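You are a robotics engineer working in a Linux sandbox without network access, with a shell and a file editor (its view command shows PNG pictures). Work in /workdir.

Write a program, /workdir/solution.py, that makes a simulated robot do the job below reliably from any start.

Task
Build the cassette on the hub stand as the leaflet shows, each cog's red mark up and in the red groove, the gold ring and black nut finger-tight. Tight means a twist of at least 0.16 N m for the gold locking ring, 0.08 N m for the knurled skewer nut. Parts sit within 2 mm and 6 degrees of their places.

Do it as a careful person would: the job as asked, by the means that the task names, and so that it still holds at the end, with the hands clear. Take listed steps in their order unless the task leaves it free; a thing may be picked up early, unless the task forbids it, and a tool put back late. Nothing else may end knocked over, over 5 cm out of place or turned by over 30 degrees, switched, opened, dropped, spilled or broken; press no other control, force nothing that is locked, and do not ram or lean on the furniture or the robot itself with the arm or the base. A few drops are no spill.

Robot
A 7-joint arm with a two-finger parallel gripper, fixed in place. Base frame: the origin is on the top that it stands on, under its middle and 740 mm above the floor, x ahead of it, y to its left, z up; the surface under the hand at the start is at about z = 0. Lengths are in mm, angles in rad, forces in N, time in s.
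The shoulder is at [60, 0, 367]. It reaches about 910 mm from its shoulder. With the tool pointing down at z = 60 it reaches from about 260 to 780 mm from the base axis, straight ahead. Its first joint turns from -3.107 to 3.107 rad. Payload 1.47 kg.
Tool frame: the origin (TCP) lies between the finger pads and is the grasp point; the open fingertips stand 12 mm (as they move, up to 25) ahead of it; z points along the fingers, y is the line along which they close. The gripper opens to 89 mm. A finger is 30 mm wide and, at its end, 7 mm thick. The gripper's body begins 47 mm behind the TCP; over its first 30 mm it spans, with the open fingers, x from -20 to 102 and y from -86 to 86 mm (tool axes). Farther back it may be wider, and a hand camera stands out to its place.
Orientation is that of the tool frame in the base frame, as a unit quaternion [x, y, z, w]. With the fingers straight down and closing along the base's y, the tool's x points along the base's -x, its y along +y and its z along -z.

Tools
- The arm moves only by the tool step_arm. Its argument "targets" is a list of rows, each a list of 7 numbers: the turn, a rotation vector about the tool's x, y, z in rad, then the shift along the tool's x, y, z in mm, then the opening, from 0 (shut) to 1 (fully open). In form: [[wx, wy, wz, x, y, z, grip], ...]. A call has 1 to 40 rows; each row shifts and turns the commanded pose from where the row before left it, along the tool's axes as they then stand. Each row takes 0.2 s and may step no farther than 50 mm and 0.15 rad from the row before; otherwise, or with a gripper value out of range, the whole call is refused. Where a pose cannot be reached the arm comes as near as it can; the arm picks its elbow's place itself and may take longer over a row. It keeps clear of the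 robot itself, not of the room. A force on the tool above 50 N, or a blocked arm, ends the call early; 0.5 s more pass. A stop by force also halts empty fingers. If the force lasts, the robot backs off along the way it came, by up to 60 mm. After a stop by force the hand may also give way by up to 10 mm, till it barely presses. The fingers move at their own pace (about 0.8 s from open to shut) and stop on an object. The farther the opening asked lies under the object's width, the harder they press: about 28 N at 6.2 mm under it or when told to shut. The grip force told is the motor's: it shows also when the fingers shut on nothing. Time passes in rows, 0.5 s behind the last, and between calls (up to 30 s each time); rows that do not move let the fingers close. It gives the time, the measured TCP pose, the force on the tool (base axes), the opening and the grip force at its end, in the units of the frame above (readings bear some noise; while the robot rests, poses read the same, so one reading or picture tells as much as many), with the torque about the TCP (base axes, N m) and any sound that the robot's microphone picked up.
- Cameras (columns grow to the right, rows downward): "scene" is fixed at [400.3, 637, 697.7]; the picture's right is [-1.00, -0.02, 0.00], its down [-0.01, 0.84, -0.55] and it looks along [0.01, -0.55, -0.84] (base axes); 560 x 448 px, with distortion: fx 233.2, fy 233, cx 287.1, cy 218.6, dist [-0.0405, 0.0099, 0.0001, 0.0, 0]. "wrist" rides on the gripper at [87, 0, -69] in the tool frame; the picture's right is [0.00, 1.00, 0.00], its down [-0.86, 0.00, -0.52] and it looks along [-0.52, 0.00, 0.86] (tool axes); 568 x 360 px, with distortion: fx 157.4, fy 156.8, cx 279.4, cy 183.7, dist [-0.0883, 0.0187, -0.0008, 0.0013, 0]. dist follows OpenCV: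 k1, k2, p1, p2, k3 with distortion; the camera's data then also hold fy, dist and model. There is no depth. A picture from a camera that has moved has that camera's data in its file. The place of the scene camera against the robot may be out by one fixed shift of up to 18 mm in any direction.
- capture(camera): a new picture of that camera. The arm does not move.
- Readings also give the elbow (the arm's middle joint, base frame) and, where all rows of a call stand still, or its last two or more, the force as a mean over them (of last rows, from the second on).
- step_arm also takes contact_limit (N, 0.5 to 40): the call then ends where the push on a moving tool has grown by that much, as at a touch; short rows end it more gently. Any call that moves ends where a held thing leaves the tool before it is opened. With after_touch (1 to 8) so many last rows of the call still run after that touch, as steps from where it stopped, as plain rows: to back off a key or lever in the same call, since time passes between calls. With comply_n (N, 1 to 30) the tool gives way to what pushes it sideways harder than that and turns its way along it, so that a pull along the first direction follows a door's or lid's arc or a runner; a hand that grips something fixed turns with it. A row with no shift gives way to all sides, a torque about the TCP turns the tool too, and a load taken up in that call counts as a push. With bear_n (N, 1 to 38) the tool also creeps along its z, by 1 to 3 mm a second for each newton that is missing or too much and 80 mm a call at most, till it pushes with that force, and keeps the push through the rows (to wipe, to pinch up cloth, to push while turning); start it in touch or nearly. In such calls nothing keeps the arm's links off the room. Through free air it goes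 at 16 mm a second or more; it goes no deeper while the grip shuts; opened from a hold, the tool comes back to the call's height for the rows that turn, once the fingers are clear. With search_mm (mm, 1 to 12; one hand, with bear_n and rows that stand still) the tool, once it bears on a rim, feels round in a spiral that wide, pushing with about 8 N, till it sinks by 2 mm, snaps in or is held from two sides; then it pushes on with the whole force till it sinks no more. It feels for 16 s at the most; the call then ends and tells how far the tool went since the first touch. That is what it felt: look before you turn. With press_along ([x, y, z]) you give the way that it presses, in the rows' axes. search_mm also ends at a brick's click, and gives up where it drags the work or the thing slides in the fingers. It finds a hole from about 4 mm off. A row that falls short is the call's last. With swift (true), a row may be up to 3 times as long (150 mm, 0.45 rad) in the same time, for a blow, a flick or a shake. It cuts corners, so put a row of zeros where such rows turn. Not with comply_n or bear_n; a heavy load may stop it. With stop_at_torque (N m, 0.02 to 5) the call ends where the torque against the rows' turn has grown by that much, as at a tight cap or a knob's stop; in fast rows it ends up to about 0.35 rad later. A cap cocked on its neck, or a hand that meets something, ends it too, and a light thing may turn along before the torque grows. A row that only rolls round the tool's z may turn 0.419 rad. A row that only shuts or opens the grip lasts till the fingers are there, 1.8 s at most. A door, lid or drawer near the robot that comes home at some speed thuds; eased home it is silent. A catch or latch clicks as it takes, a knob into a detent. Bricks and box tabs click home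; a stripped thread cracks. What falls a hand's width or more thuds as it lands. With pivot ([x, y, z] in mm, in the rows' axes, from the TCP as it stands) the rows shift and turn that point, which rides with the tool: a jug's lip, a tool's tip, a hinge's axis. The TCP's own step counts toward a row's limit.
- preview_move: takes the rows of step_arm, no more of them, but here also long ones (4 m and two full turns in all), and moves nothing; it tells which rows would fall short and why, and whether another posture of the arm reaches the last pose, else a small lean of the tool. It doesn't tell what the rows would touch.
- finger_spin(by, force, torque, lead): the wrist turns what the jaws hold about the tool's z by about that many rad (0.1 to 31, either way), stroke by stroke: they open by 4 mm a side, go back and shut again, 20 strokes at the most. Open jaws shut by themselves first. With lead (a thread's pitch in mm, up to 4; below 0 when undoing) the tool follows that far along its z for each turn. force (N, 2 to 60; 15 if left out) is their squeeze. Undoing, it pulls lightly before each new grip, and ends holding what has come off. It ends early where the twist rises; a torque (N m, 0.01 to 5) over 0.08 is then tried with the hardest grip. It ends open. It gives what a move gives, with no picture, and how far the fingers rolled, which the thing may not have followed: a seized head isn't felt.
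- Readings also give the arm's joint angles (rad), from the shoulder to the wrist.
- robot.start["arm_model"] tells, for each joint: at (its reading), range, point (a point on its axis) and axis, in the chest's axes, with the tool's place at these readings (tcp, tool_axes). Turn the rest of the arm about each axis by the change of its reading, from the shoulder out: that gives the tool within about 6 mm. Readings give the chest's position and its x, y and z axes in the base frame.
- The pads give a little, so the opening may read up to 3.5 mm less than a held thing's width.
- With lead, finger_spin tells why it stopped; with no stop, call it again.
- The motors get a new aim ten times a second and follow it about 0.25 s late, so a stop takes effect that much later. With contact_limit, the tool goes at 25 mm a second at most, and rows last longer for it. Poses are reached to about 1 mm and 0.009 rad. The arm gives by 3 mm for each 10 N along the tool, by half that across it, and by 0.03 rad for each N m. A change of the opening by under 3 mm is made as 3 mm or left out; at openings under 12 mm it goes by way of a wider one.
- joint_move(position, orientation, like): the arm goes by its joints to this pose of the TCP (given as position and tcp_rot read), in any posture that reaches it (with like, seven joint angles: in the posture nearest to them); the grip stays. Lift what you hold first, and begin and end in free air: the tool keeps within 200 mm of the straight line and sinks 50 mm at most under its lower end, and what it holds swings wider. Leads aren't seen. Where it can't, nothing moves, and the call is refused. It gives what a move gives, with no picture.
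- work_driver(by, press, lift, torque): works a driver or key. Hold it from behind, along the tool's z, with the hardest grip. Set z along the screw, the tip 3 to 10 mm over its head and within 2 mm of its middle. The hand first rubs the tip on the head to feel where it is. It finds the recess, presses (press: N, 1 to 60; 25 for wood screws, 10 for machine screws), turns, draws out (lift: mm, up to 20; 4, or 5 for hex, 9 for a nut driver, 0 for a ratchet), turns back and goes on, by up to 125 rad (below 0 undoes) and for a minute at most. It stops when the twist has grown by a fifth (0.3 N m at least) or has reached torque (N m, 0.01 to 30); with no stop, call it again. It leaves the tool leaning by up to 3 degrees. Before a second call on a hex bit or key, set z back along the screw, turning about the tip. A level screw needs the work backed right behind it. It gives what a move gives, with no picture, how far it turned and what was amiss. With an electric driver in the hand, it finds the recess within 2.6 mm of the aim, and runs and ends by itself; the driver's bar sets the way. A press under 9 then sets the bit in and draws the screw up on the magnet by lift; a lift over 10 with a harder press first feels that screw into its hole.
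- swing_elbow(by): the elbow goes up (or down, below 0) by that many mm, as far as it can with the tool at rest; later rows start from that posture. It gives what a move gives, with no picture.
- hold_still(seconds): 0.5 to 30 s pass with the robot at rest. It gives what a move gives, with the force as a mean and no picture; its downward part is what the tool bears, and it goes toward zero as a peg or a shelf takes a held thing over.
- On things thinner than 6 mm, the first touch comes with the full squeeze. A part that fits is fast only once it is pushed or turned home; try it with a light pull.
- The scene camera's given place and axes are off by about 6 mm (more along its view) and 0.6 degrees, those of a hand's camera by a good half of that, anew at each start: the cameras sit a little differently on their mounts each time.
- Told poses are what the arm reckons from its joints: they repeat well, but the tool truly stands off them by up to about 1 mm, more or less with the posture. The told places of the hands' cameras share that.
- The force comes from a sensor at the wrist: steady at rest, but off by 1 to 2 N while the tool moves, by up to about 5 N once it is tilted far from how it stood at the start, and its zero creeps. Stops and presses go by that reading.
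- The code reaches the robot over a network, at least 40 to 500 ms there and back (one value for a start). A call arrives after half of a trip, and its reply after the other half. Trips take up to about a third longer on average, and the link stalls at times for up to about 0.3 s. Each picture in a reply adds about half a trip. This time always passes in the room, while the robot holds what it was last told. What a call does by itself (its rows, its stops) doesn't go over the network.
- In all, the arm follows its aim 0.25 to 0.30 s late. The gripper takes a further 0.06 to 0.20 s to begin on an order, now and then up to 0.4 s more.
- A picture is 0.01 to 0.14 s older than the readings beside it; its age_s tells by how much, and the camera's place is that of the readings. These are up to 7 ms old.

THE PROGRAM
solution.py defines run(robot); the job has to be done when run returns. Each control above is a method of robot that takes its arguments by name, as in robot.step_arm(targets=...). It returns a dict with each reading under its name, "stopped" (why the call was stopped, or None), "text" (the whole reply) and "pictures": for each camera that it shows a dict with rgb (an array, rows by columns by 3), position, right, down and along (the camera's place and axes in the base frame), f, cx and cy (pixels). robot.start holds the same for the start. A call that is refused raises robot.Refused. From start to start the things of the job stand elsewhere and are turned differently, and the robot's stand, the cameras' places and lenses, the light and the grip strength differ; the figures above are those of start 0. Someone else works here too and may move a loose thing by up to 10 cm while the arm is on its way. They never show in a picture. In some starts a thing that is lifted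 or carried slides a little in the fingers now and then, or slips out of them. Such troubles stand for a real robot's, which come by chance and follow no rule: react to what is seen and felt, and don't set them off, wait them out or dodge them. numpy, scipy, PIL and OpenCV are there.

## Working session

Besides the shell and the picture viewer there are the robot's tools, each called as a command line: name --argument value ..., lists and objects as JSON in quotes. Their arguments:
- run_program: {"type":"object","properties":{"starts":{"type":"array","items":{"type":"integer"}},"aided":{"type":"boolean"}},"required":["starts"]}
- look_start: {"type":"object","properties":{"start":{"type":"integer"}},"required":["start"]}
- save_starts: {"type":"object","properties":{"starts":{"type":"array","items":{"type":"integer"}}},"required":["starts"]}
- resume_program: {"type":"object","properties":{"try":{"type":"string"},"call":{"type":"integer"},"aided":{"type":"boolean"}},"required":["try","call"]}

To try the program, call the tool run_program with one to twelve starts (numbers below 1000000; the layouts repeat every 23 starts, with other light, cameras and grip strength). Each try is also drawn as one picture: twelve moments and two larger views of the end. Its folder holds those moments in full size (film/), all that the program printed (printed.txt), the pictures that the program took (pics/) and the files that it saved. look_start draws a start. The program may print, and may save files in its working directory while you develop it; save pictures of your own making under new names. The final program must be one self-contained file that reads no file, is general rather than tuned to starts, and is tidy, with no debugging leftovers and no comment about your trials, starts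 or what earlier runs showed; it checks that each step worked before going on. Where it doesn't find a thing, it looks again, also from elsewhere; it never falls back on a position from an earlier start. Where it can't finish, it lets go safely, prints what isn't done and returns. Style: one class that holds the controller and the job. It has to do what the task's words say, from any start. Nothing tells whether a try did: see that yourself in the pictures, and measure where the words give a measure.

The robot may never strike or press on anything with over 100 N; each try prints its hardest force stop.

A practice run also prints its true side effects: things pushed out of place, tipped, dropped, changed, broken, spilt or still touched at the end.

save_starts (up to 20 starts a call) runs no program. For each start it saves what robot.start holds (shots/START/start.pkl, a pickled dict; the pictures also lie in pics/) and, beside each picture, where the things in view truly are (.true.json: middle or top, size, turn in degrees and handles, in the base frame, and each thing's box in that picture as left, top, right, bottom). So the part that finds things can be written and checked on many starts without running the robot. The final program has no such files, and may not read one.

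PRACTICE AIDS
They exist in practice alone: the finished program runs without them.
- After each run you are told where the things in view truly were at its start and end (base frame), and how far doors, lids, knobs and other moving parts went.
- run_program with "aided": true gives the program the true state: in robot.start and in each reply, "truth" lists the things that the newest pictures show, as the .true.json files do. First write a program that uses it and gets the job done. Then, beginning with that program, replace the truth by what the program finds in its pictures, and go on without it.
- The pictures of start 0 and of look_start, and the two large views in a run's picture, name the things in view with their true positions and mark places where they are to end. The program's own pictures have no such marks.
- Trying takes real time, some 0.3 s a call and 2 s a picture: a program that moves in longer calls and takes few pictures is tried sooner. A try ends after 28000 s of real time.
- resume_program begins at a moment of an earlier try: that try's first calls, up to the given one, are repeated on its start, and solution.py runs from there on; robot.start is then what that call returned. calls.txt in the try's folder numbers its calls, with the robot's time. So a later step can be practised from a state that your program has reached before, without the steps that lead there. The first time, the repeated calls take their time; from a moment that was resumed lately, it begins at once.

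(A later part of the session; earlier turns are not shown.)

```bash
cd /workdir && sed -n 330,720p dev/main.py
```

```text
            error = np.r_[(place - tip) / 300, rotvec(axes @ tool.T)]
            jacobian = np.r_[np.cross(directions, tip - points).T / 300, directions.T]
            inverse = jacobian.T @ np.linalg.inv(jacobian @ jacobian.T + 1e-3 * np.eye(6))
            step = inverse @ error + 0.2 * (k < 25) * (np.eye(7) - inverse @ jacobian) @ (ideal - joints)
            joints = np.clip(joints + step / max(1, abs(step).max() / 0.3), low + 0.05, high - 0.05)
        return joints

    def jump(self, place, axes):
        """Go to a pose by the joints, which also sets the elbow upright, or else in a straight line."""
        try:
            self.read(self.robot.joint_move(
                position=(self.origin + self.board @ place).tolist(),
                orientation=Rotation.from_matrix(self.board @ axes).as_quat().tolist(),
                like=self.posture(place, axes).tolist()))
        except self.robot.Refused:
            self.arrive((place, axes, 30))
        self.aim = (place, axes)
        if self.reply["stopped"]:
            self.aim = (self.p, self.axes)
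            raise RuntimeError(self.reply["stopped"])

    # ------------------------------------------------------------------ vision

    def picture(self, camera="wrist"):
        return self.robot.capture(camera=camera)["pictures"][camera]

    def look(self):
        return make_view(self.picture(), self.fit)

    @staticmethod
    def spot_board(picture, wrist):
        """(score, x, y, yaw) of the row of spacers that has the blue stand beside it."""
        view = make_view(picture, np.zeros(9), wrist)
        places = (vec(300, 0, PEGS[0, 2]) + grid(800, 2)).reshape(801, 801, 3)
        red = channel(view, 0)
        blueness = channel(view, 2) - red
        plan = sample(red, view, places)
        inside, band, outside = (band_mean(plan, *r) for r in ((0, 6.5), (8.5, 10.5), (12.5, 15.5)))
        ring = (np.minimum(inside, outside) - band) * in_sight(view, places)
        rings = best_places(places, ring, 0.11, 15)[:60]
        best = (0, 0, 0, 0)
        for first, second in np.argwhere(abs(norm(rings[:, None] - rings) - 156) < 9):
            for k in range(5):
                row = rings[first] + np.outer(np.arange(7) - k, rings[second] - rings[first]) / 2
                distance = norm(row[:, None] - rings)
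                hit = distance.min(1) < 9
                if hit.sum() < 4:
                    continue
                along, middle = np.polyfit(PEGS[hit, 0], rings[distance.argmin(1)[hit]], 1)
                board = rot(Z, heading(along))
                stand = middle + (HUB + grid(55, 11)[:, 0]) @ board.T
                wood = np.median(sample(blueness, view, middle + (PEGS[:-1] * X + [39, 25, 0]) @ board.T))
                blue = np.mean((sample(blueness, view, stand) > wood + 0.3) & in_sight(view, stand))
                if blue > 0.1:
                    best = max(best, (hit.sum() + 2 * blue, *middle[:2], heading(along)))
        return best

    @staticmethod
    def spot_disc(view, image, middle, radius, reach):
        """Middle of a level disc that is brighter in the image than what surrounds it."""
        rays = spokes(60)
        pixel = norm(middle - view.at) / view.f[0]
        tries = middle + grid(reach, 0.75)
        contrast = (sample(image, view, tries + rays * (radius - pixel))
                    - sample(image, view, tries + rays * (radius + pixel)))
        middle = tries[contrast.mean(1).argmax(), 0]
        across = np.linspace(-2.5, 2.5, 41) * pixel
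        terms = np.c_[rays[:, :2], np.ones(60)]
        for _ in range(2):
            profile = sample(image, view, middle + rays[:, None] * (radius + across)[:, None])
            edge = -gaussian_filter1d(profile, 5, axis=1, order=1, mode="nearest")
            edge = np.maximum(edge - 0.6 * edge.max(1, keepdims=True), 0)
            strength = edge.sum(1) + 1e-9
            offset = edge @ across / strength
            weight = trust = np.minimum(strength / np.median(strength), 1)
            for _ in range(4):
                change = np.linalg.lstsq(terms * weight[:, None], offset * weight, rcond=None)[0]
                weight = trust / np.hypot(1, (terms @ change - offset) * 4 / pixel)
            middle = middle + at_height(change, 0)
        return middle

    @staticmethod
    def spot_spoke_holes(view, reach):
        """Pairs (place, pixel) for the bright spoke holes in the hub's flange."""
        holes = at_height(HUB, 118) + spokes(16) * 26.3
        seen = in_sight(view, holes)
        for z in (122, 135, 148, RIM):
            crossing = holes + (view.at - holes) * (z - 118) / (view.at[2] - 118)
            seen &= norm((crossing - HUB)[:, :2]) > 22
        holes = holes[seen]
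        if len(holes) < 4:
            return []
        spots = detail(channel(view, 1), 0.7)
        tries = holes + grid(reach, 0.4)
        tries = tries[np.minimum(sample(spots, view, tries), 0.15).mean(1).argmax()] + grid(1.5, 0.15)
        value = sample(spots, view, tries)
        weight = np.maximum(value - 0.6 * value.max(0), 1e-9)[..., None]
        found = project(view, (weight * tries).sum(0) / weight.sum(0))
        return [pair for pair, peak in zip(zip(holes, found), value.max(0)) if peak > 0.02]

    def adjust(self, pictures):
        """Fit the camera's mount and the board's pose to the pegs and spoke holes seen."""
        fit = self.fit
        for peg_reach, hole_reach in ((18, 0), (4, 6), (1.5, 1.5)):
            marks = []
            for picture in pictures:
                view = make_view(picture, fit)
                pairs = [(peg, project(view, self.spot_disc(view, channel(view, 0), peg, 15.7, peg_reach)))
                         for peg in PEGS + Z / 2 if in_sight(view, peg + spokes(12) * (17 + peg_reach)).all()
                         and view.at[2] - peg[2] > 0.7 * norm(view.at - peg)]
                if hole_reach and view.at[2] > CLEAR:
                    pairs += self.spot_spoke_holes(view, hole_reach)
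                if pairs:
                    marks.append((picture, *map(np.array, zip(*pairs))))

            def misses(trial):
                return np.concatenate([trial[:3] / 40, trial[3:6] * 12] + [
                    (project(make_view(picture, trial), places) - pixels).ravel()
                    for picture, places, pixels in marks])

            fit = least_squares(misses, fit, loss="soft_l1", f_scale=0.3, x_scale="jac").x
        left = abs(misses(fit))
        return fit, len(left) > 60 and np.median(left) < 0.3

    def survey(self):
        """Find the board, then measure it and the hand camera closely."""
        start = self.robot.start["pictures"]
        found = max(self.spot_board(start[name], name == "wrist") for name in ("scene", "wrist"))
        for bearing in (0, 35, -35, 70, -70):
            if found[0] < 6:
                self.set_frame(np.zeros(9))
                self.jump(rot(Z, bearing) @ vec(520, 0, 380), down(bearing))
                found = max(self.spot_board(self.picture(name), name == "wrist") for name in ("scene", "wrist"))
            if found[0] < 6:
                continue
            self.set_frame(np.r_[np.zeros(6), found[1:]])
            self.jump(vec(0, 60, 320), down(-90))
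            self.glide((vec(0, 110, 240), down(-90), 45))
            pictures = [self.picture()]
            found = self.spot_board(pictures[0], True)
            if found[0] < 6:
                continue
            self.set_frame(np.r_[np.zeros(6), found[1:]])
            for *way, yaw in (((0, 190, 228), -10), ((0, 190, 228), 70),
                              ((0, 60, 215), (0, 20, 110), 70), ((0, 40, 110), 0)):
                self.glide(*((vec(*place), down(yaw), 45) for place in way))
                pictures.append(self.picture())
            fit, sound = self.adjust(pictures)
            if sound:
                self.set_frame(fit)
                return
            self.glide((at_height(self.p, 320), self.axes, 45))
            found = (0,)
        raise RuntimeError("the kit was not found")

    @staticmethod
    def board_move(first, view):
        """Shift and turn (x, y, yaw) of the board between two views."""
        places = vec(0, 120, BOARD_TOP) + grid(306, 3)[:, 0]
        near = box_distance([*HOLDERS, (0, 300, 330, 170, 0, 0)], places).min(0) < 12
        stand = (box_distance(FIXTURES[1], places)[0] < 12) & (places[:, 1] < 175)
        places = places[in_sight(first, places) & (ground(places, 8) > 0) & (stand | ~near)]
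        move = None
        for sigma in (5, 2.5, 1):
            was, image = sample(detail(channel(first, 0), sigma), first, places), detail(channel(view, 0), sigma)
            if move is None:
                shifts = grid(110, 10)
                move = shifts[(sample(image, view, places[::9] + shifts) @ was[::9]).argmax(), 0]
            move = least_squares(lambda m: sample(image, view, places @ rot(Z, -m[2]) + at_height(m, 0)) - was,
                                 move, loss="cauchy", f_scale=0.02, x_scale="jac", xtol=1e-3).x
        return move

    def track(self):
        """Look over the board and follow it if it has been moved."""
        for _ in range(3):
            self.jump(LOOKOUT, down(-90))
            self.grip(FULL_OPENING)
            view = self.look()
            self.first_view = self.first_view or view
            x, y, yaw = self.board_move(self.first_view, view)
            moved = np.hypot(x, y) + 4 * abs(yaw)
            if moved > 1:
                self.set_frame(self.fit + [0, 0, 0, 0, 0, 0, *self.board @ (x, y, yaw)])
            if moved < 8:
                self.jump(LOOKOUT, down(0))
                return
        raise RuntimeError("the board is not where it was")

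    # ---------------------------------------------------------------- handling

    def hold(self, middle, axes):
        """Note how the part lies in the fingers, which have centred it between them."""
        self.held_at = (middle - self.p) @ self.axes * [1, 0, 1]
        self.held_axes = self.aim[1].T @ axes

    def over_hub(self, x, y, z, axes=FLAT):
        """Tool pose that puts the held part at this pose against the hub's axis."""
        tool = axes @ self.held_axes.T
        return HUB + [x, y, z] - tool @ self.held_at, tool

    def part(self):
        """Where the held part is, against the hub's axis."""
        return self.p + self.axes @ self.held_at - HUB

    def holding(self):
        return self.gap - self.opening > (3.5 if self.opening else 0.7)

    def crowding(self, part, place, axes):
        """By how many mm the open hand at this pose comes too near what stands on the bench."""
        half = part.width / 2 + 5
        hand = np.array([(x, side * y, z) for side in (1, -1) for xs, ys, z in (
            ((-15, 0, 15), (half, half + 8), fingertip(2 * half)), ((-15, 15), (half + 14,), 8),
            ((-20, 20), (half + 38,), -30), ((-20, 0, 20), (min(half + 58, 86),), -42),
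            ((-24, 24), (0, 45), -47), ((50, 80, 108), (0, 18), -60), ((-55,), (0, 22), -82), ((-32, 32), (48,), -82))
            for x in xs for y in ys]) @ axes.T + place
        hand[:, 2] = np.maximum(hand[:, 2], ground(part.middle))
        boxes = np.array(FIXTURES + [(*cog.middle[:2], cog.width / 2, 2, 0, cog.middle[2] + cog.width / 2)
                                     for cog in self.left if cog.racked])
        boxes = boxes[norm(boxes[:, :2] - part.middle[:2]) > 4]
        margin = np.where(norm(hand - part.middle) > 65, 8, 3)
        return ((margin - box_distance(boxes, hand)) * (boxes[:, 5:] > hand[:, 2])).max(1, initial=0).sum()

    def edge_grasp(self, part):
        """Tool pose that takes a lying part by its edges, clear of other things, and its turn on the part."""
        grasps = []
        corners = np.array([(x, y * part.width, fingertip(part.width)) for x in (-15, 15) for y in (-0.6, 0.6)])
        stances = product(range(-18, 28, 3), (0, 5, -5, 10, -10))
        if lies_flush(part):
            # The fingertips ride over so low an edge; only their corners get a hold on it.
            stances = [(lean, -12.5 * np.sign(lean)) for lean in (-21, -15, 15, 21, 27)]
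        for spin, (lean, shift) in product(wrap(90 + np.linspace(0, 360, part.teeth or 36, endpoint=False)), stances):
            axes = part.axes @ down(spin) @ rot(Y, lean)
            place = part.middle - axes @ [shift, 0, part.depth]
            tips = place + corners @ axes.T
            sunk = max(0, *(ground(tips) - tips[:, 2]))
            place = place + sunk * Z
            yaw, last_yaw = heading(axes[:, 0]), abs(spin) if part.teeth else 0
            cost = (abs(lean - part.lean) / 5 + (shift / 5) ** 2 + (abs(yaw) + last_yaw / 2) / 70
                    + 30 * abs(axes[2, 1]) + 20 * (last_yaw > 145 or abs(yaw) > 172)
                    + 8 * max(0, sunk + part.depth - corners[0, 2])
                    + 15 * sum(abs(wrap(yaw - barred)) < 25 for barred in part.barred))
            grasps.append((cost + self.crowding(part, place, axes), yaw, place, axes, spin))
        for _, yaw, place, axes, spin in sorted(grasps, key=lambda grasp: grasp[0]):
            joints = self.posture(place + 25 * Z, axes)
            if joints[3] > 0.7 and abs(joints[6]) < WRIST_END and (abs(yaw) < 90 or joints[6] * yaw < 0):
                return place, axes, spin
        raise RuntimeError("it lies out of reach")

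    @staticmethod
    def inward(place, z):
        """A place above this one that is within easy reach."""
        return vec(min(place[0], 170), place[1], z)

    def reach_over(self, part, place, axes):
        """Come to rest at a pose above a part, by a way that clears the hub and the racks."""
        start, start_axes = self.aim
        if not part.lost:
            height = CLEAR if max(start[1], place[1]) > 85 or abs(axes[1, 0]) > 0.5 else 110
            self.arrive((self.inward(place, height), axes, 45), (place, axes, 45))
            return
        self.glide((at_height(start, 270), start_axes, 45))
        self.jump(self.inward(place, 270), axes)
        if self.feel(place, axes, 10, 5):
            part.barred.append(heading(axes[:, 0]))
            raise RuntimeError("the hand met something on its way down")
        self.arrive((place, axes, 45))

    def take(self, part, place, axes, thickness, spare):
        """Lower the open fingers round a part, to within spare of this place, and shut them."""
        touched = self.feel(place, axes, 4, 4)
        if touched and norm(self.p - place) > spare:
            raise RuntimeError("the fingers met something beside it")
        if touched:
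            self.glide((self.p + (fingertip(thickness) - fingertip(self.gap)) * Z, axes, 4))
        while part.lost and self.opening > max(thickness + 3, 20):
            self.grip(self.opening - 3.2)
        self.grip(max(thickness - 7, 0))
        if not self.holding() or abs(self.gap - thickness) > 2.5:
            self.grip(min(self.gap + 12, FULL_OPENING))
            raise RuntimeError("the fingers did not get it")
        self.way_back = [(*self.aim, 40)]

    def carry(self, *legs):
        self.way_back += legs[:2]
        self.glide(*legs)
        self.way_back += legs[2:]

    def fetch_lying(self, part):
        """Take a lying part by its edges and bring it over the skewer."""
        place, axes, spin = self.edge_grasp(part)
        self.opening = min(part.width + 11, FULL_OPENING)
        self.reach_over(part, place + 22 * Z, axes)
        self.take(part, place - 5 * lies_flush(part) * Z, axes, part.width, 6)
        self.hold(part.middle, part.axes @ rot(Z, 0 if part.teeth else spin))
        place, yaw = self.aim[0], heading(axes[:, 0])
        lifted = place + 30 * Z if place[1] < 85 and abs(yaw) < 30 else self.inward(place, CLEAR)
        over, last_axes = self.over_hub(0, 0, 218 + part.foot)
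        self.carry((place + 9 * Z, axes, 2.3), (place + 30 * Z, axes, 11), (lifted, axes, 45),
                   (at_height((lifted + 3 * over) / 4, over[2]), rot(Z, -yaw) @ axes, 45), (over, last_axes, 30))

    def fetch_racked(self, part):
        """Pinch an upright cog by its faces, turn it mark up and bring it over the skewer."""
        distance = norm(at_height(self.origin + self.board @ part.middle, 0))
        axes = part.axes @ part.home_axes.T @ rot(Y, -np.interp(distance, (300, 345), (5, 15))) @ down(0)
        place = part.middle - axes[:, 2] * (50 if part.teeth > 18 else 49)
        up = np.cross(axes[:, 1], np.cross(Z, axes[:, 1]))
        up /= norm(up)
        self.opening = 8 + 12 * up[2] ** 3
        self.reach_over(part, place + (part.width / 2 - 15) * up, axes)
        if up[2] < 0.96:
            # It leans on its neighbour: lift it off by its top edge to make room for a finger.
            foot, swing = part.middle - up * part.width / 2, rot(np.cross(up, Z), 15)
            self.feel(place + (part.width / 2 - 36) * up, axes, 2, 2)
            self.glide((foot + swing @ (self.p - foot), swing @ axes, 4))
            part.middle, place = (foot + swing @ (point - foot) for point in (part.middle, place))
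            part.axes, axes, up = swing @ part.axes, swing @ axes, swing @ up
        self.take(part, place, axes, 2, part.width / 2 - 31)
        self.hold(part.middle, part.axes)
        place, side = self.aim[0], np.sign(place[0])
        self.carry((place + 30 * up, axes, 15), (at_height(place + 30 * up, 250), axes, 40), *(
            (*self.over_hub(*middle, rot(Y, -10) @ rot(X, pitch) @ down(yaw) @ self.held_axes), 45)
            for middle, pitch, yaw in (((side * 115, -90, 235), 15, -50), ((side * 25, -65, 255), 50, -115))),
            (*self.over_hub(0, 0, 222), 45))
        self.jump(*self.over_hub(0, 0, 212))

    def rise(self, z):
        """Lift the held part to this height, gently, since it may bind on the hub."""
        self.aim = (self.p, self.aim[1])
        for _ in range(4):
            if not self.feel(self.p + max(z - self.part()[2], 1) * Z, self.aim[1], 3, 6):
                return
        raise RuntimeError("it is stuck on the hub")

    def put_back(self, part):
        """Return the held part to where it was taken from."""
        if norm(self.part()[:2]) < 30:
            self.rise(SKEWER_TOP + 8 + part.foot)
        (start, axes, _), (lifted, _, _), *legs = self.way_back
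        place, up = part.middle - axes @ (self.held_at * [1, 0, 1]), (lifted - start) / norm(lifted - start)
        self.way_back = []
        self.arrive(*((at, turned, 30) for at, turned, _ in legs[::-1]), (place + 30 * up, axes, 30))
        if self.feel(place, axes, 3, 3) and part.racked and norm(self.p - place) > 9:
            self.search(4)
        self.grip(min(self.gap + 10, FULL_OPENING))
        self.glide((place + (25 + part.racked * part.width / 3) * up, axes, 20))

    def withdraw(self):
        """Bring the empty hand away from the work, fingers down."""
        place, axes = self.aim
        if axes[2, 2] < -0.5:
            self.glide((place + 30 * Z, axes, 20), (self.inward(place, max(place[2] + 30, CLEAR)), axes, 40))
            return
        swung = rot(Z, -8) @ axes
        self.glide((place - 48 * axes[:, 2] - 20 * X, swung, 15), (vec(-50, 60, 220), swung, 45))
        self.jump(LOOKOUT, down(-90))

    # ---------------------------------------------------------------- mounting

    def feel_centre(self, z, play):
        """Touch the skewer with three sides of the part's hole; give how far off the hole was."""
        self.glide((*self.over_hub(0, 0, z), 16))
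        touches = []
        for way in spokes(3, 90):
            legs = [(*self.over_hub(*way[:2] * reach, z), step) for reach, step in ((play - 6.5, 5), (play + 9, 1.8))]
            if not self.follow(legs, contact_limit=2.5) or not self.holding():
                raise RuntimeError("its hole is not round the skewer")
            touches.append(self.part()[:2])
        touches = np.array(touches)
        offset = at_height(np.linalg.solve(np.c_[2 * touches, np.ones(3)], norm(touches) ** 2), 0)
        if abs(norm(touches[0] - offset[:2]) - play) > 2.5:
            raise RuntimeError("its hole is not round the skewer")
        self.held_at = self.held_at - offset @ self.axes
        return offset

    def feel_depth(self, part):
        """Set an edge-held part off-centre on the rim to learn how deep it sits in the fingers."""
        x, y, _ = -2.4 * self.axes[:, 1]
        rest = RIM + part.foot
        self.glide((*self.over_hub(x, y, self.part()[2]), 10), (*self.over_hub(x, y, rest + 7), 5))
        if not self.feel(*self.over_hub(x, y, rest - 7), 1.5, 2.5):
            raise RuntimeError("it did not meet the hub")
        if self.p[2] - fingertip(self.gap) < part.under + 2.8:
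            raise RuntimeError("it sits too deep in the fingers")
        self.held_at = self.held_at + (rest - self.part()[2]) * self.axes[2]

    def search(self, reach):
        """Let the robot feel round for the hole while it bears on the rim."""
        self.send([self.row()] * 2, bear_n=4, search_mm=reach, press_along=(-self.axes[2]).tolist())
        self.aim = (self.p, self.axes)

    def mount_spacer(self, part):
```

```bash
cd /workdir && sed -n 720,1130p dev/main.py
```

```text
    def mount_spacer(self, part):
        """Set the spacer off-centre on the rim, so that it tips, and draw it against the hub."""
        for _ in range(2):
            self.feel_centre(181, 15.2)
            self.feel_depth(part)
            self.glide((*self.over_hub(0, 2.4, RIM + 5), 5), (*self.over_hub(-2.3, 2.4, RIM + 5), 5),
                       (*self.over_hub(-2.3, 2.4, RIM - 0.3), 2.7))
            z = self.part()[2] - 2
            self.glide((*self.over_hub(-2.3, -2.6, z), 1))
            y = self.part()[1] + 0.4
            self.glide((*self.over_hub(-2.3, y, z), 5), (*self.over_hub(3, y, z), 1.2))
            x, y, _ = self.part()
            if abs(x) < 1.3 and abs(y) < 1.3 and self.holding():
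                level = rot(Y, 6)
                self.glide((*self.over_hub(x + 1.2, y, z - 2, level), 0.6),
                           (*self.over_hub(x - 0.3, y, z - 2.5, level), 1))
                self.feel(*self.over_hub(x - 0.3, y, SEAT - 2, level), 3, 2.5)
                if self.part()[2] < RIM - 0.5:
                    return
            self.rise(RIM + 9)
        raise RuntimeError("it does not go on")

    def sink(self, rest):
        """Lower the cog where it is; give how far it went under its resting height on the rim."""
        self.feel(self.p - 45 * Z, self.aim[1], 1.5 if self.part()[2] > rest - 2.8 else 4, 3)
        return rest - self.part()[2]

    def hub_twist(self):
        return self.twist + np.cross(self.p - HUB, self.force)[2] / 1000

    def engage(self, part, axes):
        """Press, search and twist a cog into the splines; tell whether they have taken it."""
        rest, deep = RIM + part.foot, 6 if part.racked else 2.8
        self.glide((*self.over_hub(0, 0, max(self.part()[2], rest + 4), axes), 10),
                   (*self.over_hub(0, 0, rest + 4, axes), 8))
        slack = self.hub_twist()
        if not self.feel(*self.over_hub(0, 0, rest - 5, axes), 1.2, 3) or self.part()[2] < rest - 2.8:
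            return self.sink(rest) > 2.8
        self.search(3)
        if norm(self.part()[:2]) > 3.5:
            return False
        if self.sink(rest) > deep:
            return True
        x, y, z = self.part()
        for twist in (1.5, 3, 4.5, 6, 3, 0, -1.5, -3, -4.5, -6):
            self.glide((*self.over_hub(x, y, z - 1.7, axes @ rot(Z, twist)), 1))
            load = self.hub_twist() - slack
            if abs(load) > 0.18:
                self.glide((*self.over_hub(x, y, z - 1.7, axes @ rot(Z, twist + 1.5 * np.sign(load))), 1))
                return self.sink(rest) > (deep if part.teeth > 18 else 2.8)
            if self.part()[2] < z - 1.2 and self.sink(rest) > deep:
                return True
        return False

    def mount_cog(self, part):
        """Centre the cog by touch and find the splines."""
        height = 183 if part.racked else 180 + part.foot
        for attempt, turn in enumerate((0, 0, 5, -5)):
            offset = self.feel_centre(height, 14.5)
            if norm(offset) > 2.9:
                x, y, _ = offset + self.feel_centre(height, 14.5)
                if part.racked and attempt == 0:
                    # A cog that has slid aside in the pinch has turned about the pads.
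                    self.held_axes = self.held_axes @ rot(Z, np.degrees((x + 0.09 * y) / (15 + part.width / 3.3)))
            if not part.racked:
                self.feel_depth(part)
            if self.engage(part, rot(X, -4 if part.racked and part.teeth == 16 else 0) @ rot(Z, turn)):
                return
            self.rise(RIM + part.foot + 8)
        raise RuntimeError("it does not go on")

    def mount_ring(self, part):
        self.feel_centre(186, 9)
        self.glide((*self.over_hub(0, 0, 186), 10), (*self.over_hub(0, 0, 181), 5))
        if not self.feel(*self.over_hub(0, 0, 163), 1.5, 3):
            raise RuntimeError("it did not meet the hub")

    def mount_nut(self, part):
        rest = SKEWER_TOP + part.foot
        self.arrive((*self.over_hub(0, 0, rest + 8), 12))
        self.feel(*self.over_hub(0, 0, rest - 18), 1.5, 2.5)
        if abs(self.part()[2] - (rest - 8)) > 1.5:
            self.search(7)
        place, axes = self.p, self.aim[1]
        for way in (X, -X):
            if not self.feel(place + 6 * way + Z, axes, 1.5, 2.5):
                raise RuntimeError("it is not on the skewer")
        self.glide((place, axes, 2))

    def mount(self, part):
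        """Bring a part onto the hub; take it anew when it slips out or sits badly in the fingers."""
        for _ in range(5):
            try:
                if self.holding() and self.way_back:
                    self.put_back(part)
                self.withdraw()
                self.track()
                if part.lost:
                    self.find(part)
                (self.fetch_racked if part.racked else self.fetch_lying)(part)
                getattr(self, "mount_" + part.kind)(part)
                if self.holding():
                    return
            except RuntimeError as trouble:
                print(f"Trouble with {part.name}: {trouble}")
            self.aim = (self.p, self.axes)
            self.grip(self.opening)
            part.lost = True
        raise RuntimeError(f"{part.name} could not be fitted")

    def let_go(self, part):
        self.way_back = []
        if part.racked:
            self.opening = 8
            place, axes = self.aim
            self.glide(*[(place + 4 * Z, axes, 4)] * 3)
        else:
            self.grip(min(self.gap + 8, FULL_OPENING))

    def press_home(self, top):
        """Press the top cog down with the fingertips; give the tool's height at the touch."""
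        self.glide((self.aim[0] + 14 * Z, self.aim[1], 14))
        self.opening = 40
        touch = top + fingertip(self.opening)
        self.arrive((at_height(HUB, touch + 9), down(0), 30))
        if not self.feel(at_height(HUB, touch - 6), down(0), 1, 3) or abs(self.p[2] - touch) > 2:
            raise RuntimeError("the stack has not the right height")
        return self.p[2]

    def roll(self, turn, pitch=0.0):
        """Rows that roll the tool by this many rad and advance it along a thread."""
        count = max(1, int(np.ceil(abs(turn) / 0.41)))
        feed = pitch * turn / (2 * np.pi)
        place, axes = self.aim
        self.aim = (place + feed * axes[:, 2], axes @ rot(Z, np.degrees(turn)))
        return [self.row(Z * turn / count, Z * feed / count)] * count

    def stroke(self, part, torque):
        """Grip the part and turn it as far as the wrist goes; tell whether it took more than this torque."""
        slack = self.twist
        self.grip(part.width - 7)
        loose, firm = 9, 0
        while self.holding() and self.joints[6] < WRIST_END - 0.3:
            if loose > 5:
                self.send(self.roll(WRIST_END - self.joints[6], THREAD_PITCH), stop_at_torque=torque)
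                loose, firm = 0, 0
            elif self.send(self.roll(0.12, THREAD_PITCH) + [self.row()]):
                break
            share = (self.twist - slack) / torque
            loose, firm = loose + (share < 0.7), firm + (share > 1.1)
            if share > 1.55 or firm > 2:
                return True
        return False

    def screw(self, part, torque, height, lowest):
        """Run the part between the open fingers down its thread until it is tight in two grips."""
        self.arrive((at_height(HUB, height), down(0), 5))
        back, was_tight = -np.pi / 2, False
        for _ in range(18):
            self.opening = part.width + 10
            self.send([self.row()] + self.roll(back))
            place = at_height(HUB, max(height, lowest))
            for _ in range(3):
                if norm(self.p - place) > 1.2 or abs(self.p[2] - place[2]) > 0.7:
                    self.glide((self.aim[0] + 0.7 * (place - self.p), down(heading(self.axes[:, 0])), 5))
            start = self.joints[6]
            tight = self.stroke(part, torque)
            if tight and was_tight:
                return
            if not self.holding():
                height, lowest = height - 0.5, lowest - 0.5
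            height -= THREAD_PITCH * (self.joints[6] - start) / (2 * np.pi)
            back, was_tight = max(-WRIST_END - self.joints[6], -2 if tight else -6), tight
        raise RuntimeError(f"{part.name} does not get tight")

    def finish(self, part):
        """Let a mounted part go, seat or tighten it, and bring the hand clear."""
        self.let_go(part)
        if part.teeth == 14:
            self.press_home(part.under + STACK_PITCH)
        elif part.teeth == 12:
            self.floor = self.press_home(part.under + STACK_PITCH)
        elif part.kind == "ring":
            self.screw(part, RING_TORQUE, self.floor + 3, self.floor + 1.1)
            self.let_go(part)
        elif part.kind == "nut":
            self.screw(part, NUT_TORQUE, 209, 204)
            self.let_go(part)

    # ------------------------------------------------------------ loose parts

    @staticmethod
    def spot_nut(views):
        """Places of small dark things that stand on wood, the likeliest first."""
        places = bench_places(2, 10)
        total, count = 0, 0.3
        for view in views:
            red, blue = (blur(channel(view, k), 0.8) for k in (0, 2))
            around, warmth = (np.sort([sample(image, view, places + ray * 22) for ray in spokes(12)], 0)
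                              for image in (red, red - blue))
            within = np.max([sample(red, view, places + ray * 5) for ray in spokes(6)], 0)
            seen = in_sight(view, places)
            wood = warmth[3] > np.median(warmth[6][seen & (ground(places) > 0)]) - 0.12
            for z, radius in ((20, 45), (50, 40), (85, 40), (SEAT + 4, 76), (170, 30)):
                crossing = places + (view.at - places) * (z - 20) / (view.at[2] - 20)
                seen &= norm((crossing - HUB)[..., :2]) > radius
            total, count = total + (around[2] - within) * seen * wood, count + seen
        return best_places(places, total / count * (box_distance(FIXTURES[2:], places).min(0) > 4), 0.15, 21)

    @staticmethod
    def measure_nut(view, middle):
        """Middle of the nut's outline near this place, and whether that is a black blob on wood."""
        wood = blur(3.5 * channel(view, 0) - 2.5 * channel(view, 2), 0.8)
        sight = (view.at - middle) / norm(view.at - middle)
        rays = Rotation.align_vectors([sight], [Z])[0].apply(spokes(48))
        tries = at_height(middle, BOARD_TOP + 10) + grid(24, 1)
        contrast = (np.sort(sample(wood, view, tries + rays * 15))[:, 12]
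                    - np.sort(sample(wood, view, tries + rays * 7))[:, 40])
        middle, reach = tries[contrast.argmax(), 0], np.arange(5, 19, 0.1)
        for _ in range(3):
            profile = sample(wood, view, middle + rays[:, None] * reach[:, None])
            radius = reach[gaussian_filter1d(profile, 6, axis=1, order=1, mode="nearest").argmax(1)]
            fit = least_squares(lambda shift: spokes(48)[:24, :2] @ shift - (radius[:24] - radius[24:]) / 2,
                                [0, 0], loss="soft_l1", f_scale=0.2)
            middle = middle + fit.x @ rays[[0, 12]]
        sight = (middle - view.at) / (middle - view.at)[2]
        for z in (STAND_TOP, BOARD_TOP, 0):
            middle = middle + sight * (z + 10 - middle[2])
            if ground(middle - 5 * sight, 4.5) >= z:
                break
        room = box_distance(HOLDERS, middle).min()
        plain = room > 15 and abs(box_distance(FIXTURES[0], middle)[0]) > 12
        return middle, room > 4 and contrast.max() > (0.15 if plain else 0.55) and 9 < np.median(radius) < 13

    @staticmethod
    def outline(part, views, poses):
        """How well the hole, rim and teeth of a part show at poses (x, y, z, tilt about x, about y).

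        Gives the scores, the axes of the poses and, as complex numbers, the phases of the teeth.
        """
        axes = Rotation.from_euler("XY", poses[:, 3:], degrees=True).as_matrix()
        middles, radius, hole = poses[:, None, :3], part.width / 2, 12.2 if part.kind == "ring" else 17.3
        rays = spokes(4 * part.teeth or 24) @ axes.transpose(0, 2, 1)
        few = rays[:, ::rays.shape[1] // 24]
        score, phase = 0, np.zeros(len(poses))
        for view in views:
            image = tint(view)
            through, inner, outer, beyond = (sample(image, view, middles + few * r) for r in (
                hole - 1.7, hole + 1.6, radius - (6.5 if part.teeth else 1.5), radius + 1.7))
            seen = in_sight(view, middles + few * radius)
            steps = np.tanh(np.abs([through - inner, outer - beyond, outer - np.roll(outer, 1, 1)]) / 0.3)
            score = score + ((steps[0] + steps[1] - steps[2]) * seen).mean(1)
            if part.teeth:
                flanks = (middles + rays * (radius - 3)).reshape(len(poses), part.teeth, 4, 3)
                shades = (sample(image, view, flanks) * in_sight(view, flanks[:, :, :1])).mean(1)
                ripple = shades[:, :2] - shades[:, 2:]
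                score = score + 2 * np.tanh(norm(ripple) / 0.3)
                phase = phase + (ripple * ((outer - beyond) * seen).mean(1, keepdims=True).conj()).real @ [1, 1j]
        return score / len(views), axes, phase

    def spot_round(self, part, views):
        """Places where a spacer, a cog or the ring may lie, the likeliest first."""
        places = bench_places(3, part.foot + 4)
        score = self.outline(part, views, np.pad(places.reshape(-1, 3), ((0, 0), (0, 2))))[0]
        for other in self.left:
            if other is not part and not other.racked:
                score *= norm(places - other.middle).ravel() > 18
        return best_places(places, score.reshape(places.shape[:2]), 0.5, 15)

    def fit_pose(self, part, views, guess, spread):
        """Score, middle and axes of the best pose near a guess; on a cog the x axis runs through a tooth."""
        random, guess, spread = np.random.default_rng(0), vec(*guess), vec(*spread)
        poses = guess + random.uniform(-1, 1, (15000, 5)) * spread
        scale = vec(1, 1, 1, 115 / part.width, 115 / part.width)
        for size in np.geomspace(4, 0.15, 14):
            poses = np.clip(poses, guess - 1.5 * spread, guess + 1.5 * spread)
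            slope = np.sqrt(1 - np.prod(np.cos(np.radians(poses[:, 3:])), 1) ** 2)
            poses[:, 2] = np.maximum(poses[:, 2], ground(poses, -10) - 1)
            raised = poses + np.outer(slope * part.width / 2, [0, 0, 1, 0, 0])
            score, axes, phase = self.outline(part, views, raised)
            order = np.argsort(-score)[:int(10 + 40 * size)]
            poses = np.r_[poses[order], poses[random.choice(order, 1200)] + random.normal(0, size * scale, (1200, 5))]
        best = order[0]
        return score[best], raised[best, :3], axes[best] @ rot(Z, np.angle(phase[best], True) / max(part.teeth, 1))

    @staticmethod
    def orient_cog(part, views, middle, axes):
        """Axes of a cog by its red mark; where that is hidden, those nearest to how it stood."""
        choices = np.array([axes @ rot(X, flip) @ rot(Z, (tooth + 0.5) * 360 / part.teeth)
                            for flip in (0, 180) for tooth in range(part.teeth)])
        marks, shown = middle - 20.5 * choices[:, :, 1], 0
        for view in views:
            red = sample(blur(channel(view, 0) - channel(view, 1), 0.8), view, marks)
            facing = choices[:, :, 2] @ (view.at - middle) > 0.3 * norm(view.at - middle)
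            shown = shown + np.maximum(red - np.median(red) - 0.07, 0) * facing * in_sight(view, marks)
        axes = choices[(shown + 0.01 * (choices * part.home_axes).sum((1, 2))).argmax()]
        if not shown.any() and abs(axes[2, 2]) > 0.8:
            raise RuntimeError("it lies on its face")
        return axes

    def locate(self, part, near):
        """Look at a ring-shaped part from three sides and note its pose; tell whether it is there."""
        views, in_rack = [], part.teeth > 14 and abs(near[0] - part.home[0]) < 30
        for yaw in (-80, 0, 80):
            y, z = (20, 125) if near[1] < 140 else (min(near[1], 250) + min(yaw, 0), 215)
            self.glide((vec(np.clip(near[0], -200, 170), y, z), down(yaw), 45))
            self.grip(FULL_OPENING)
            views.append(self.look())
        self.glide((at_height(self.p, CLEAR), down(0), 45))
        if in_rack:
            score, middle, axes = self.fit_pose(part, views, (near[0], near[1] + 20, 20, 75, 0), (25, 65, 10, 85, 8))
            # Upright in its slot, a cog is seen nearly edge on and shows less well.
            shown, *pose = self.fit_pose(part, views, (*part.home[:2], BOARD_TOP, 90, 0), (5, 1.5, 0.7, 1.3, 0))
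            if 1.5 * shown > score:
                score, middle, axes = 1.5 * shown, *pose
        else:
            score, middle, axes = self.fit_pose(part, views, (*near, 0, 0), (12, 12, 12, 25, 25))
        slope = norm(axes[:2, 2])
        if score < (1.35 if part.teeth and slope < 0.6 else 0.95) or any(
                other is not part and norm(other.middle - middle) < 3 for other in self.left):
            return False
        part.axes = self.orient_cog(part, views, middle, axes) if part.teeth else axes
        part.racked = part.teeth > 14 and slope > 0.6
        on_peg = not part.racked and norm(middle - part.home) < 4
        if slope < 0.11 or on_peg:
            part.axes, slope = Rotation.align_vectors([Z], [part.axes[:, 2]])[0].as_matrix() @ part.axes, 0
        resting = ground(middle) + part.foot + slope * part.width / 2
        if part.racked:
            part.middle = middle
        elif part.width > 80:
            raise RuntimeError("it lies flat and is too wide for the fingers")
        elif on_peg:
            part.middle = part.home
        else:
            part.middle, part.lean = at_height(middle, resting if middle[2] < resting + 4 else middle[2]), 0
        return True

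    def locate_nut(self, part, near):
        """Look at the nut closely and note its place; tell whether it is there."""
        part.middle = near
        place, axes, _ = self.edge_grasp(part)
        self.opening = part.width + 11
        self.reach_over(part, place + 48 * Z, axes)
        part.middle, sound = self.measure_nut(self.look(), near)
        self.withdraw()
        return sound

    def find(self, part):
        """Look for a part whose place is not known."""
        self.jump(LOOKOUT, down(-90))
        if part.teeth > 14 and self.locate(part, part.home):
            return
        views = []
        x, y = VIEWPOINTS[part.misses % len(VIEWPOINTS)]
        for side in (1, -1):
            self.glide((vec(side * x, y, 260), down(-90), 45))
            views.append(self.look())
        if part.kind == "nut":
            found = any(self.locate_nut(part, near) for near in self.spot_nut(views)[:4])
        else:
            found = any(self.locate(part, near) for near in self.spot_round(part, views)[:3])
        if not found:
            part.misses += 1
            raise RuntimeError("it is not in sight")

    # -------------------------------------------------------------------- job

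    def stand_down(self):
        """Set down what the fingers hold, or else just let it go, and bring the hand clear."""
        self.aim = (self.p, self.axes)
        with suppress(RuntimeError, self.robot.Refused):
            if self.holding() and self.way_back:
                self.put_back(self.left[0])
        with suppress(RuntimeError, self.robot.Refused):
            if self.holding():
                self.grip(min(self.gap + 8, FULL_OPENING))
            self.withdraw()

    def build(self):
        try:
            self.survey()
            while self.left:
                self.mount(self.left[0])
                self.finish(self.left[0])
                self.left.pop(0)
        except (RuntimeError, self.robot.Refused) as trouble:
            print(f"Stopped: {trouble}. Not done:", ", ".join(part.name for part in self.left))
        self.stand_down()


def run(robot):
    CassetteBuilder(robot).build()
```

```bash
cd /workdir && cp dev/main.py dev/main_v7.py && cp dev/main.py solution.py && awk 'length > 120 {print FILENAME": "FNR}' solution.py; timeout 500 python tmp/fake.py 2>&1 | tail -5; grep -n "open(\|pickle\|truth\|log(" solution.py; cat dev/wrap.py; cat tmp/r.sh
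```

```text
Trouble with spacer 1: it is not in sight
Trouble with spacer 1: it is not in sight
Trouble with spacer 1: it is not in sight
Trouble with spacer 1: it is not in sight
Stopped: spacer 1 could not be fitted. Not done: spacer 1, the 32-tooth cog, spacer 2, the 28-tooth cog, spacer 3, the 24-tooth cog, spacer 4, the 21-tooth cog, spacer 5, the 18-tooth cog, spacer 6, the 16-tooth cog, spacer 7, the 14-tooth cog, the 12-tooth cog, the gold ring, the skewer nut
183:    return np.log(view.rgb[..., index].astype(np.float32) + 25)


import pickle, sys, traceback, copy
np.set_printoptions(suppress=True,linewidth=200)
LOG=open('log.txt','w'); STATES=open('states.pkl','wb'); _print=print
def log(*a): _print(*a,file=LOG,flush=True)
def print(*a): log('PRINT',*a)
def fm(v,n=1): return '('+' '.join(f'{x:.{n}f}' for x in v)+')'
SKIP=('time','position','tcp_rot','force','wrist_torque','finger_gap','grasp_force','joint angles','elbow','chest position','chest axes','mean force',"joints allow a turn about the tool's z of")
HOMES=[p.home for p in kit()]+[vec(-95,70,25)]
class Dev(CassetteBuilder):
    n=0; truth=None; tag=''
    def restore(s,run,n):
        f=open(f'/workdir/runs/{run}/states.pkl','rb')
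        while True:
            try: d=pickle.load(f)
            except EOFError: break
            if d['n']>n: break
            s.__dict__.update(d)
        CassetteBuilder.read(s,s.reply); return s
    def read(s,o):
        new=o is not getattr(s,'reply',None); super().read(o)
        if not new: return
        s.n+=1
        pickle.dump({k:v for k,v in s.__dict__.items() if k not in('robot','reply','truth')},STATES); STATES.flush()
        st=[f.name for f in traceback.extract_stack()[:-1] if f.name not in('send','follow','glide','arrive')]
        near=norm(s.part()[:2])<26 and s.holding() and 'screw' not in st
        log(s.n,f"{o['time']:.0f}s",'/'.join(st[-2:]) if st[-1] in('feel','grip','jump','search') else st[-1],('H' if near else 'P')+fm(s.part() if near else s.p),'e'+fm(s.p-s.aim[0]) if norm(s.p-s.aim[0])<9 and not o['stopped'] else '','F'+fm(s.force),f'T{s.twist:.2f} q7 {s.joints[6]:.1f}' if 'screw' in st else '','g',o['finger_gap'],'STOP' if o['stopped'] else '',*[l.replace('the commanded pose is now the measured one','=M')[:150] for l in o['text'].split('\n') if l.split(':')[0] not in SKIP and 'as much as was asked' not in l])
    def picture(s,camera='wrist'):
        o=s.robot.capture(camera=camera); s.n+=1; s.truth=o.get('truth'); r=o['pictures'][camera]
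        pickle.dump(dict(raw=r,camera=camera,fit=s.fit,p=s.p,R=s.axes,truth=s.truth,gap=s.gap,tag=s.tag,by=traceback.extract_stack()[-3].name),open(f'p{s.n:03d}.pkl','wb')); return r
    def things(s,name):
        return [(t,(np.array(t['centre'])-s.origin)@s.board) for t in s.truth or [] if name in t['name']]
    def tru(s,zmin=110,cam='wrist',name=''):
        if 'truth' not in s.robot.start: return
        s.picture(cam)
        for t,c in s.things(name):
            if c[2]>zmin: log('   TRUE',t['name'].replace(' tooth cog',''),fm(c-HUB),'yaw',round(wrap(t['yaw']-s.fit[8]),1),'tilt',t['tilt'],t['foot_top_z'],'mine',fm(s.part()),*['hub'+fm((c-HUB)[:2]) for t,c in s.things('hub stand')])
    def survey(s):
        super().survey(); log('fit',fm(s.fit,3))
    def feel_centre(s,z,play):
        s.tru(s.part()[2]-9); o=super().feel_centre(z,play); log('OFFSET',fm(o[:2])); return o
    def feel_depth(s,part):
        h=s.held_at; super().feel_depth(part); log('DEPTH',round((s.held_at-h)[2],1))
    def mount(s,part):
        log('==',part.name); s.tag=part.name; super().mount(part)
    def finish(s,part):
        super().finish(part)
        if part.kind in('ring','nut'): s.tru(160)
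    def find(s,part):
        super().find(part); log('FOUND',fm(part.middle),'n',fm(part.axes[:,2],2),'mark',fm(-part.axes[:,1],2),[t['name'][:9]+fm(c)+f" yaw {wrap(t['yaw']-s.fit[8]):.0f} tilt {t['tilt']}" for t,c in s.things('') if norm(c-part.middle)<15])
def run(robot): Dev(robot).build()
def _bm(s,a,b):
    m=CassetteBuilder.board_move(a,b); log('MOVE',fm(m,2)); return m
Dev.board_move=_bm
def _fp(s,*a):
    r=CassetteBuilder.fit_pose(s,*a); log('FIT',round(r[0],2),fm(r[1]),fm(r[2][:,2],2)); return r
Dev.fit_pose=_fp
#!/bin/bash
cd /workdir; date; for r in runs/$1_*; do echo $r; grep -E "PRINT|ERR|RES|FOUND|FIT${2}" $r/log.txt | grep -v "let fall" | sed -e 's/PRINT Trouble with/T/; s/-tooth cog/T/g' | cut -c1-135; done
```

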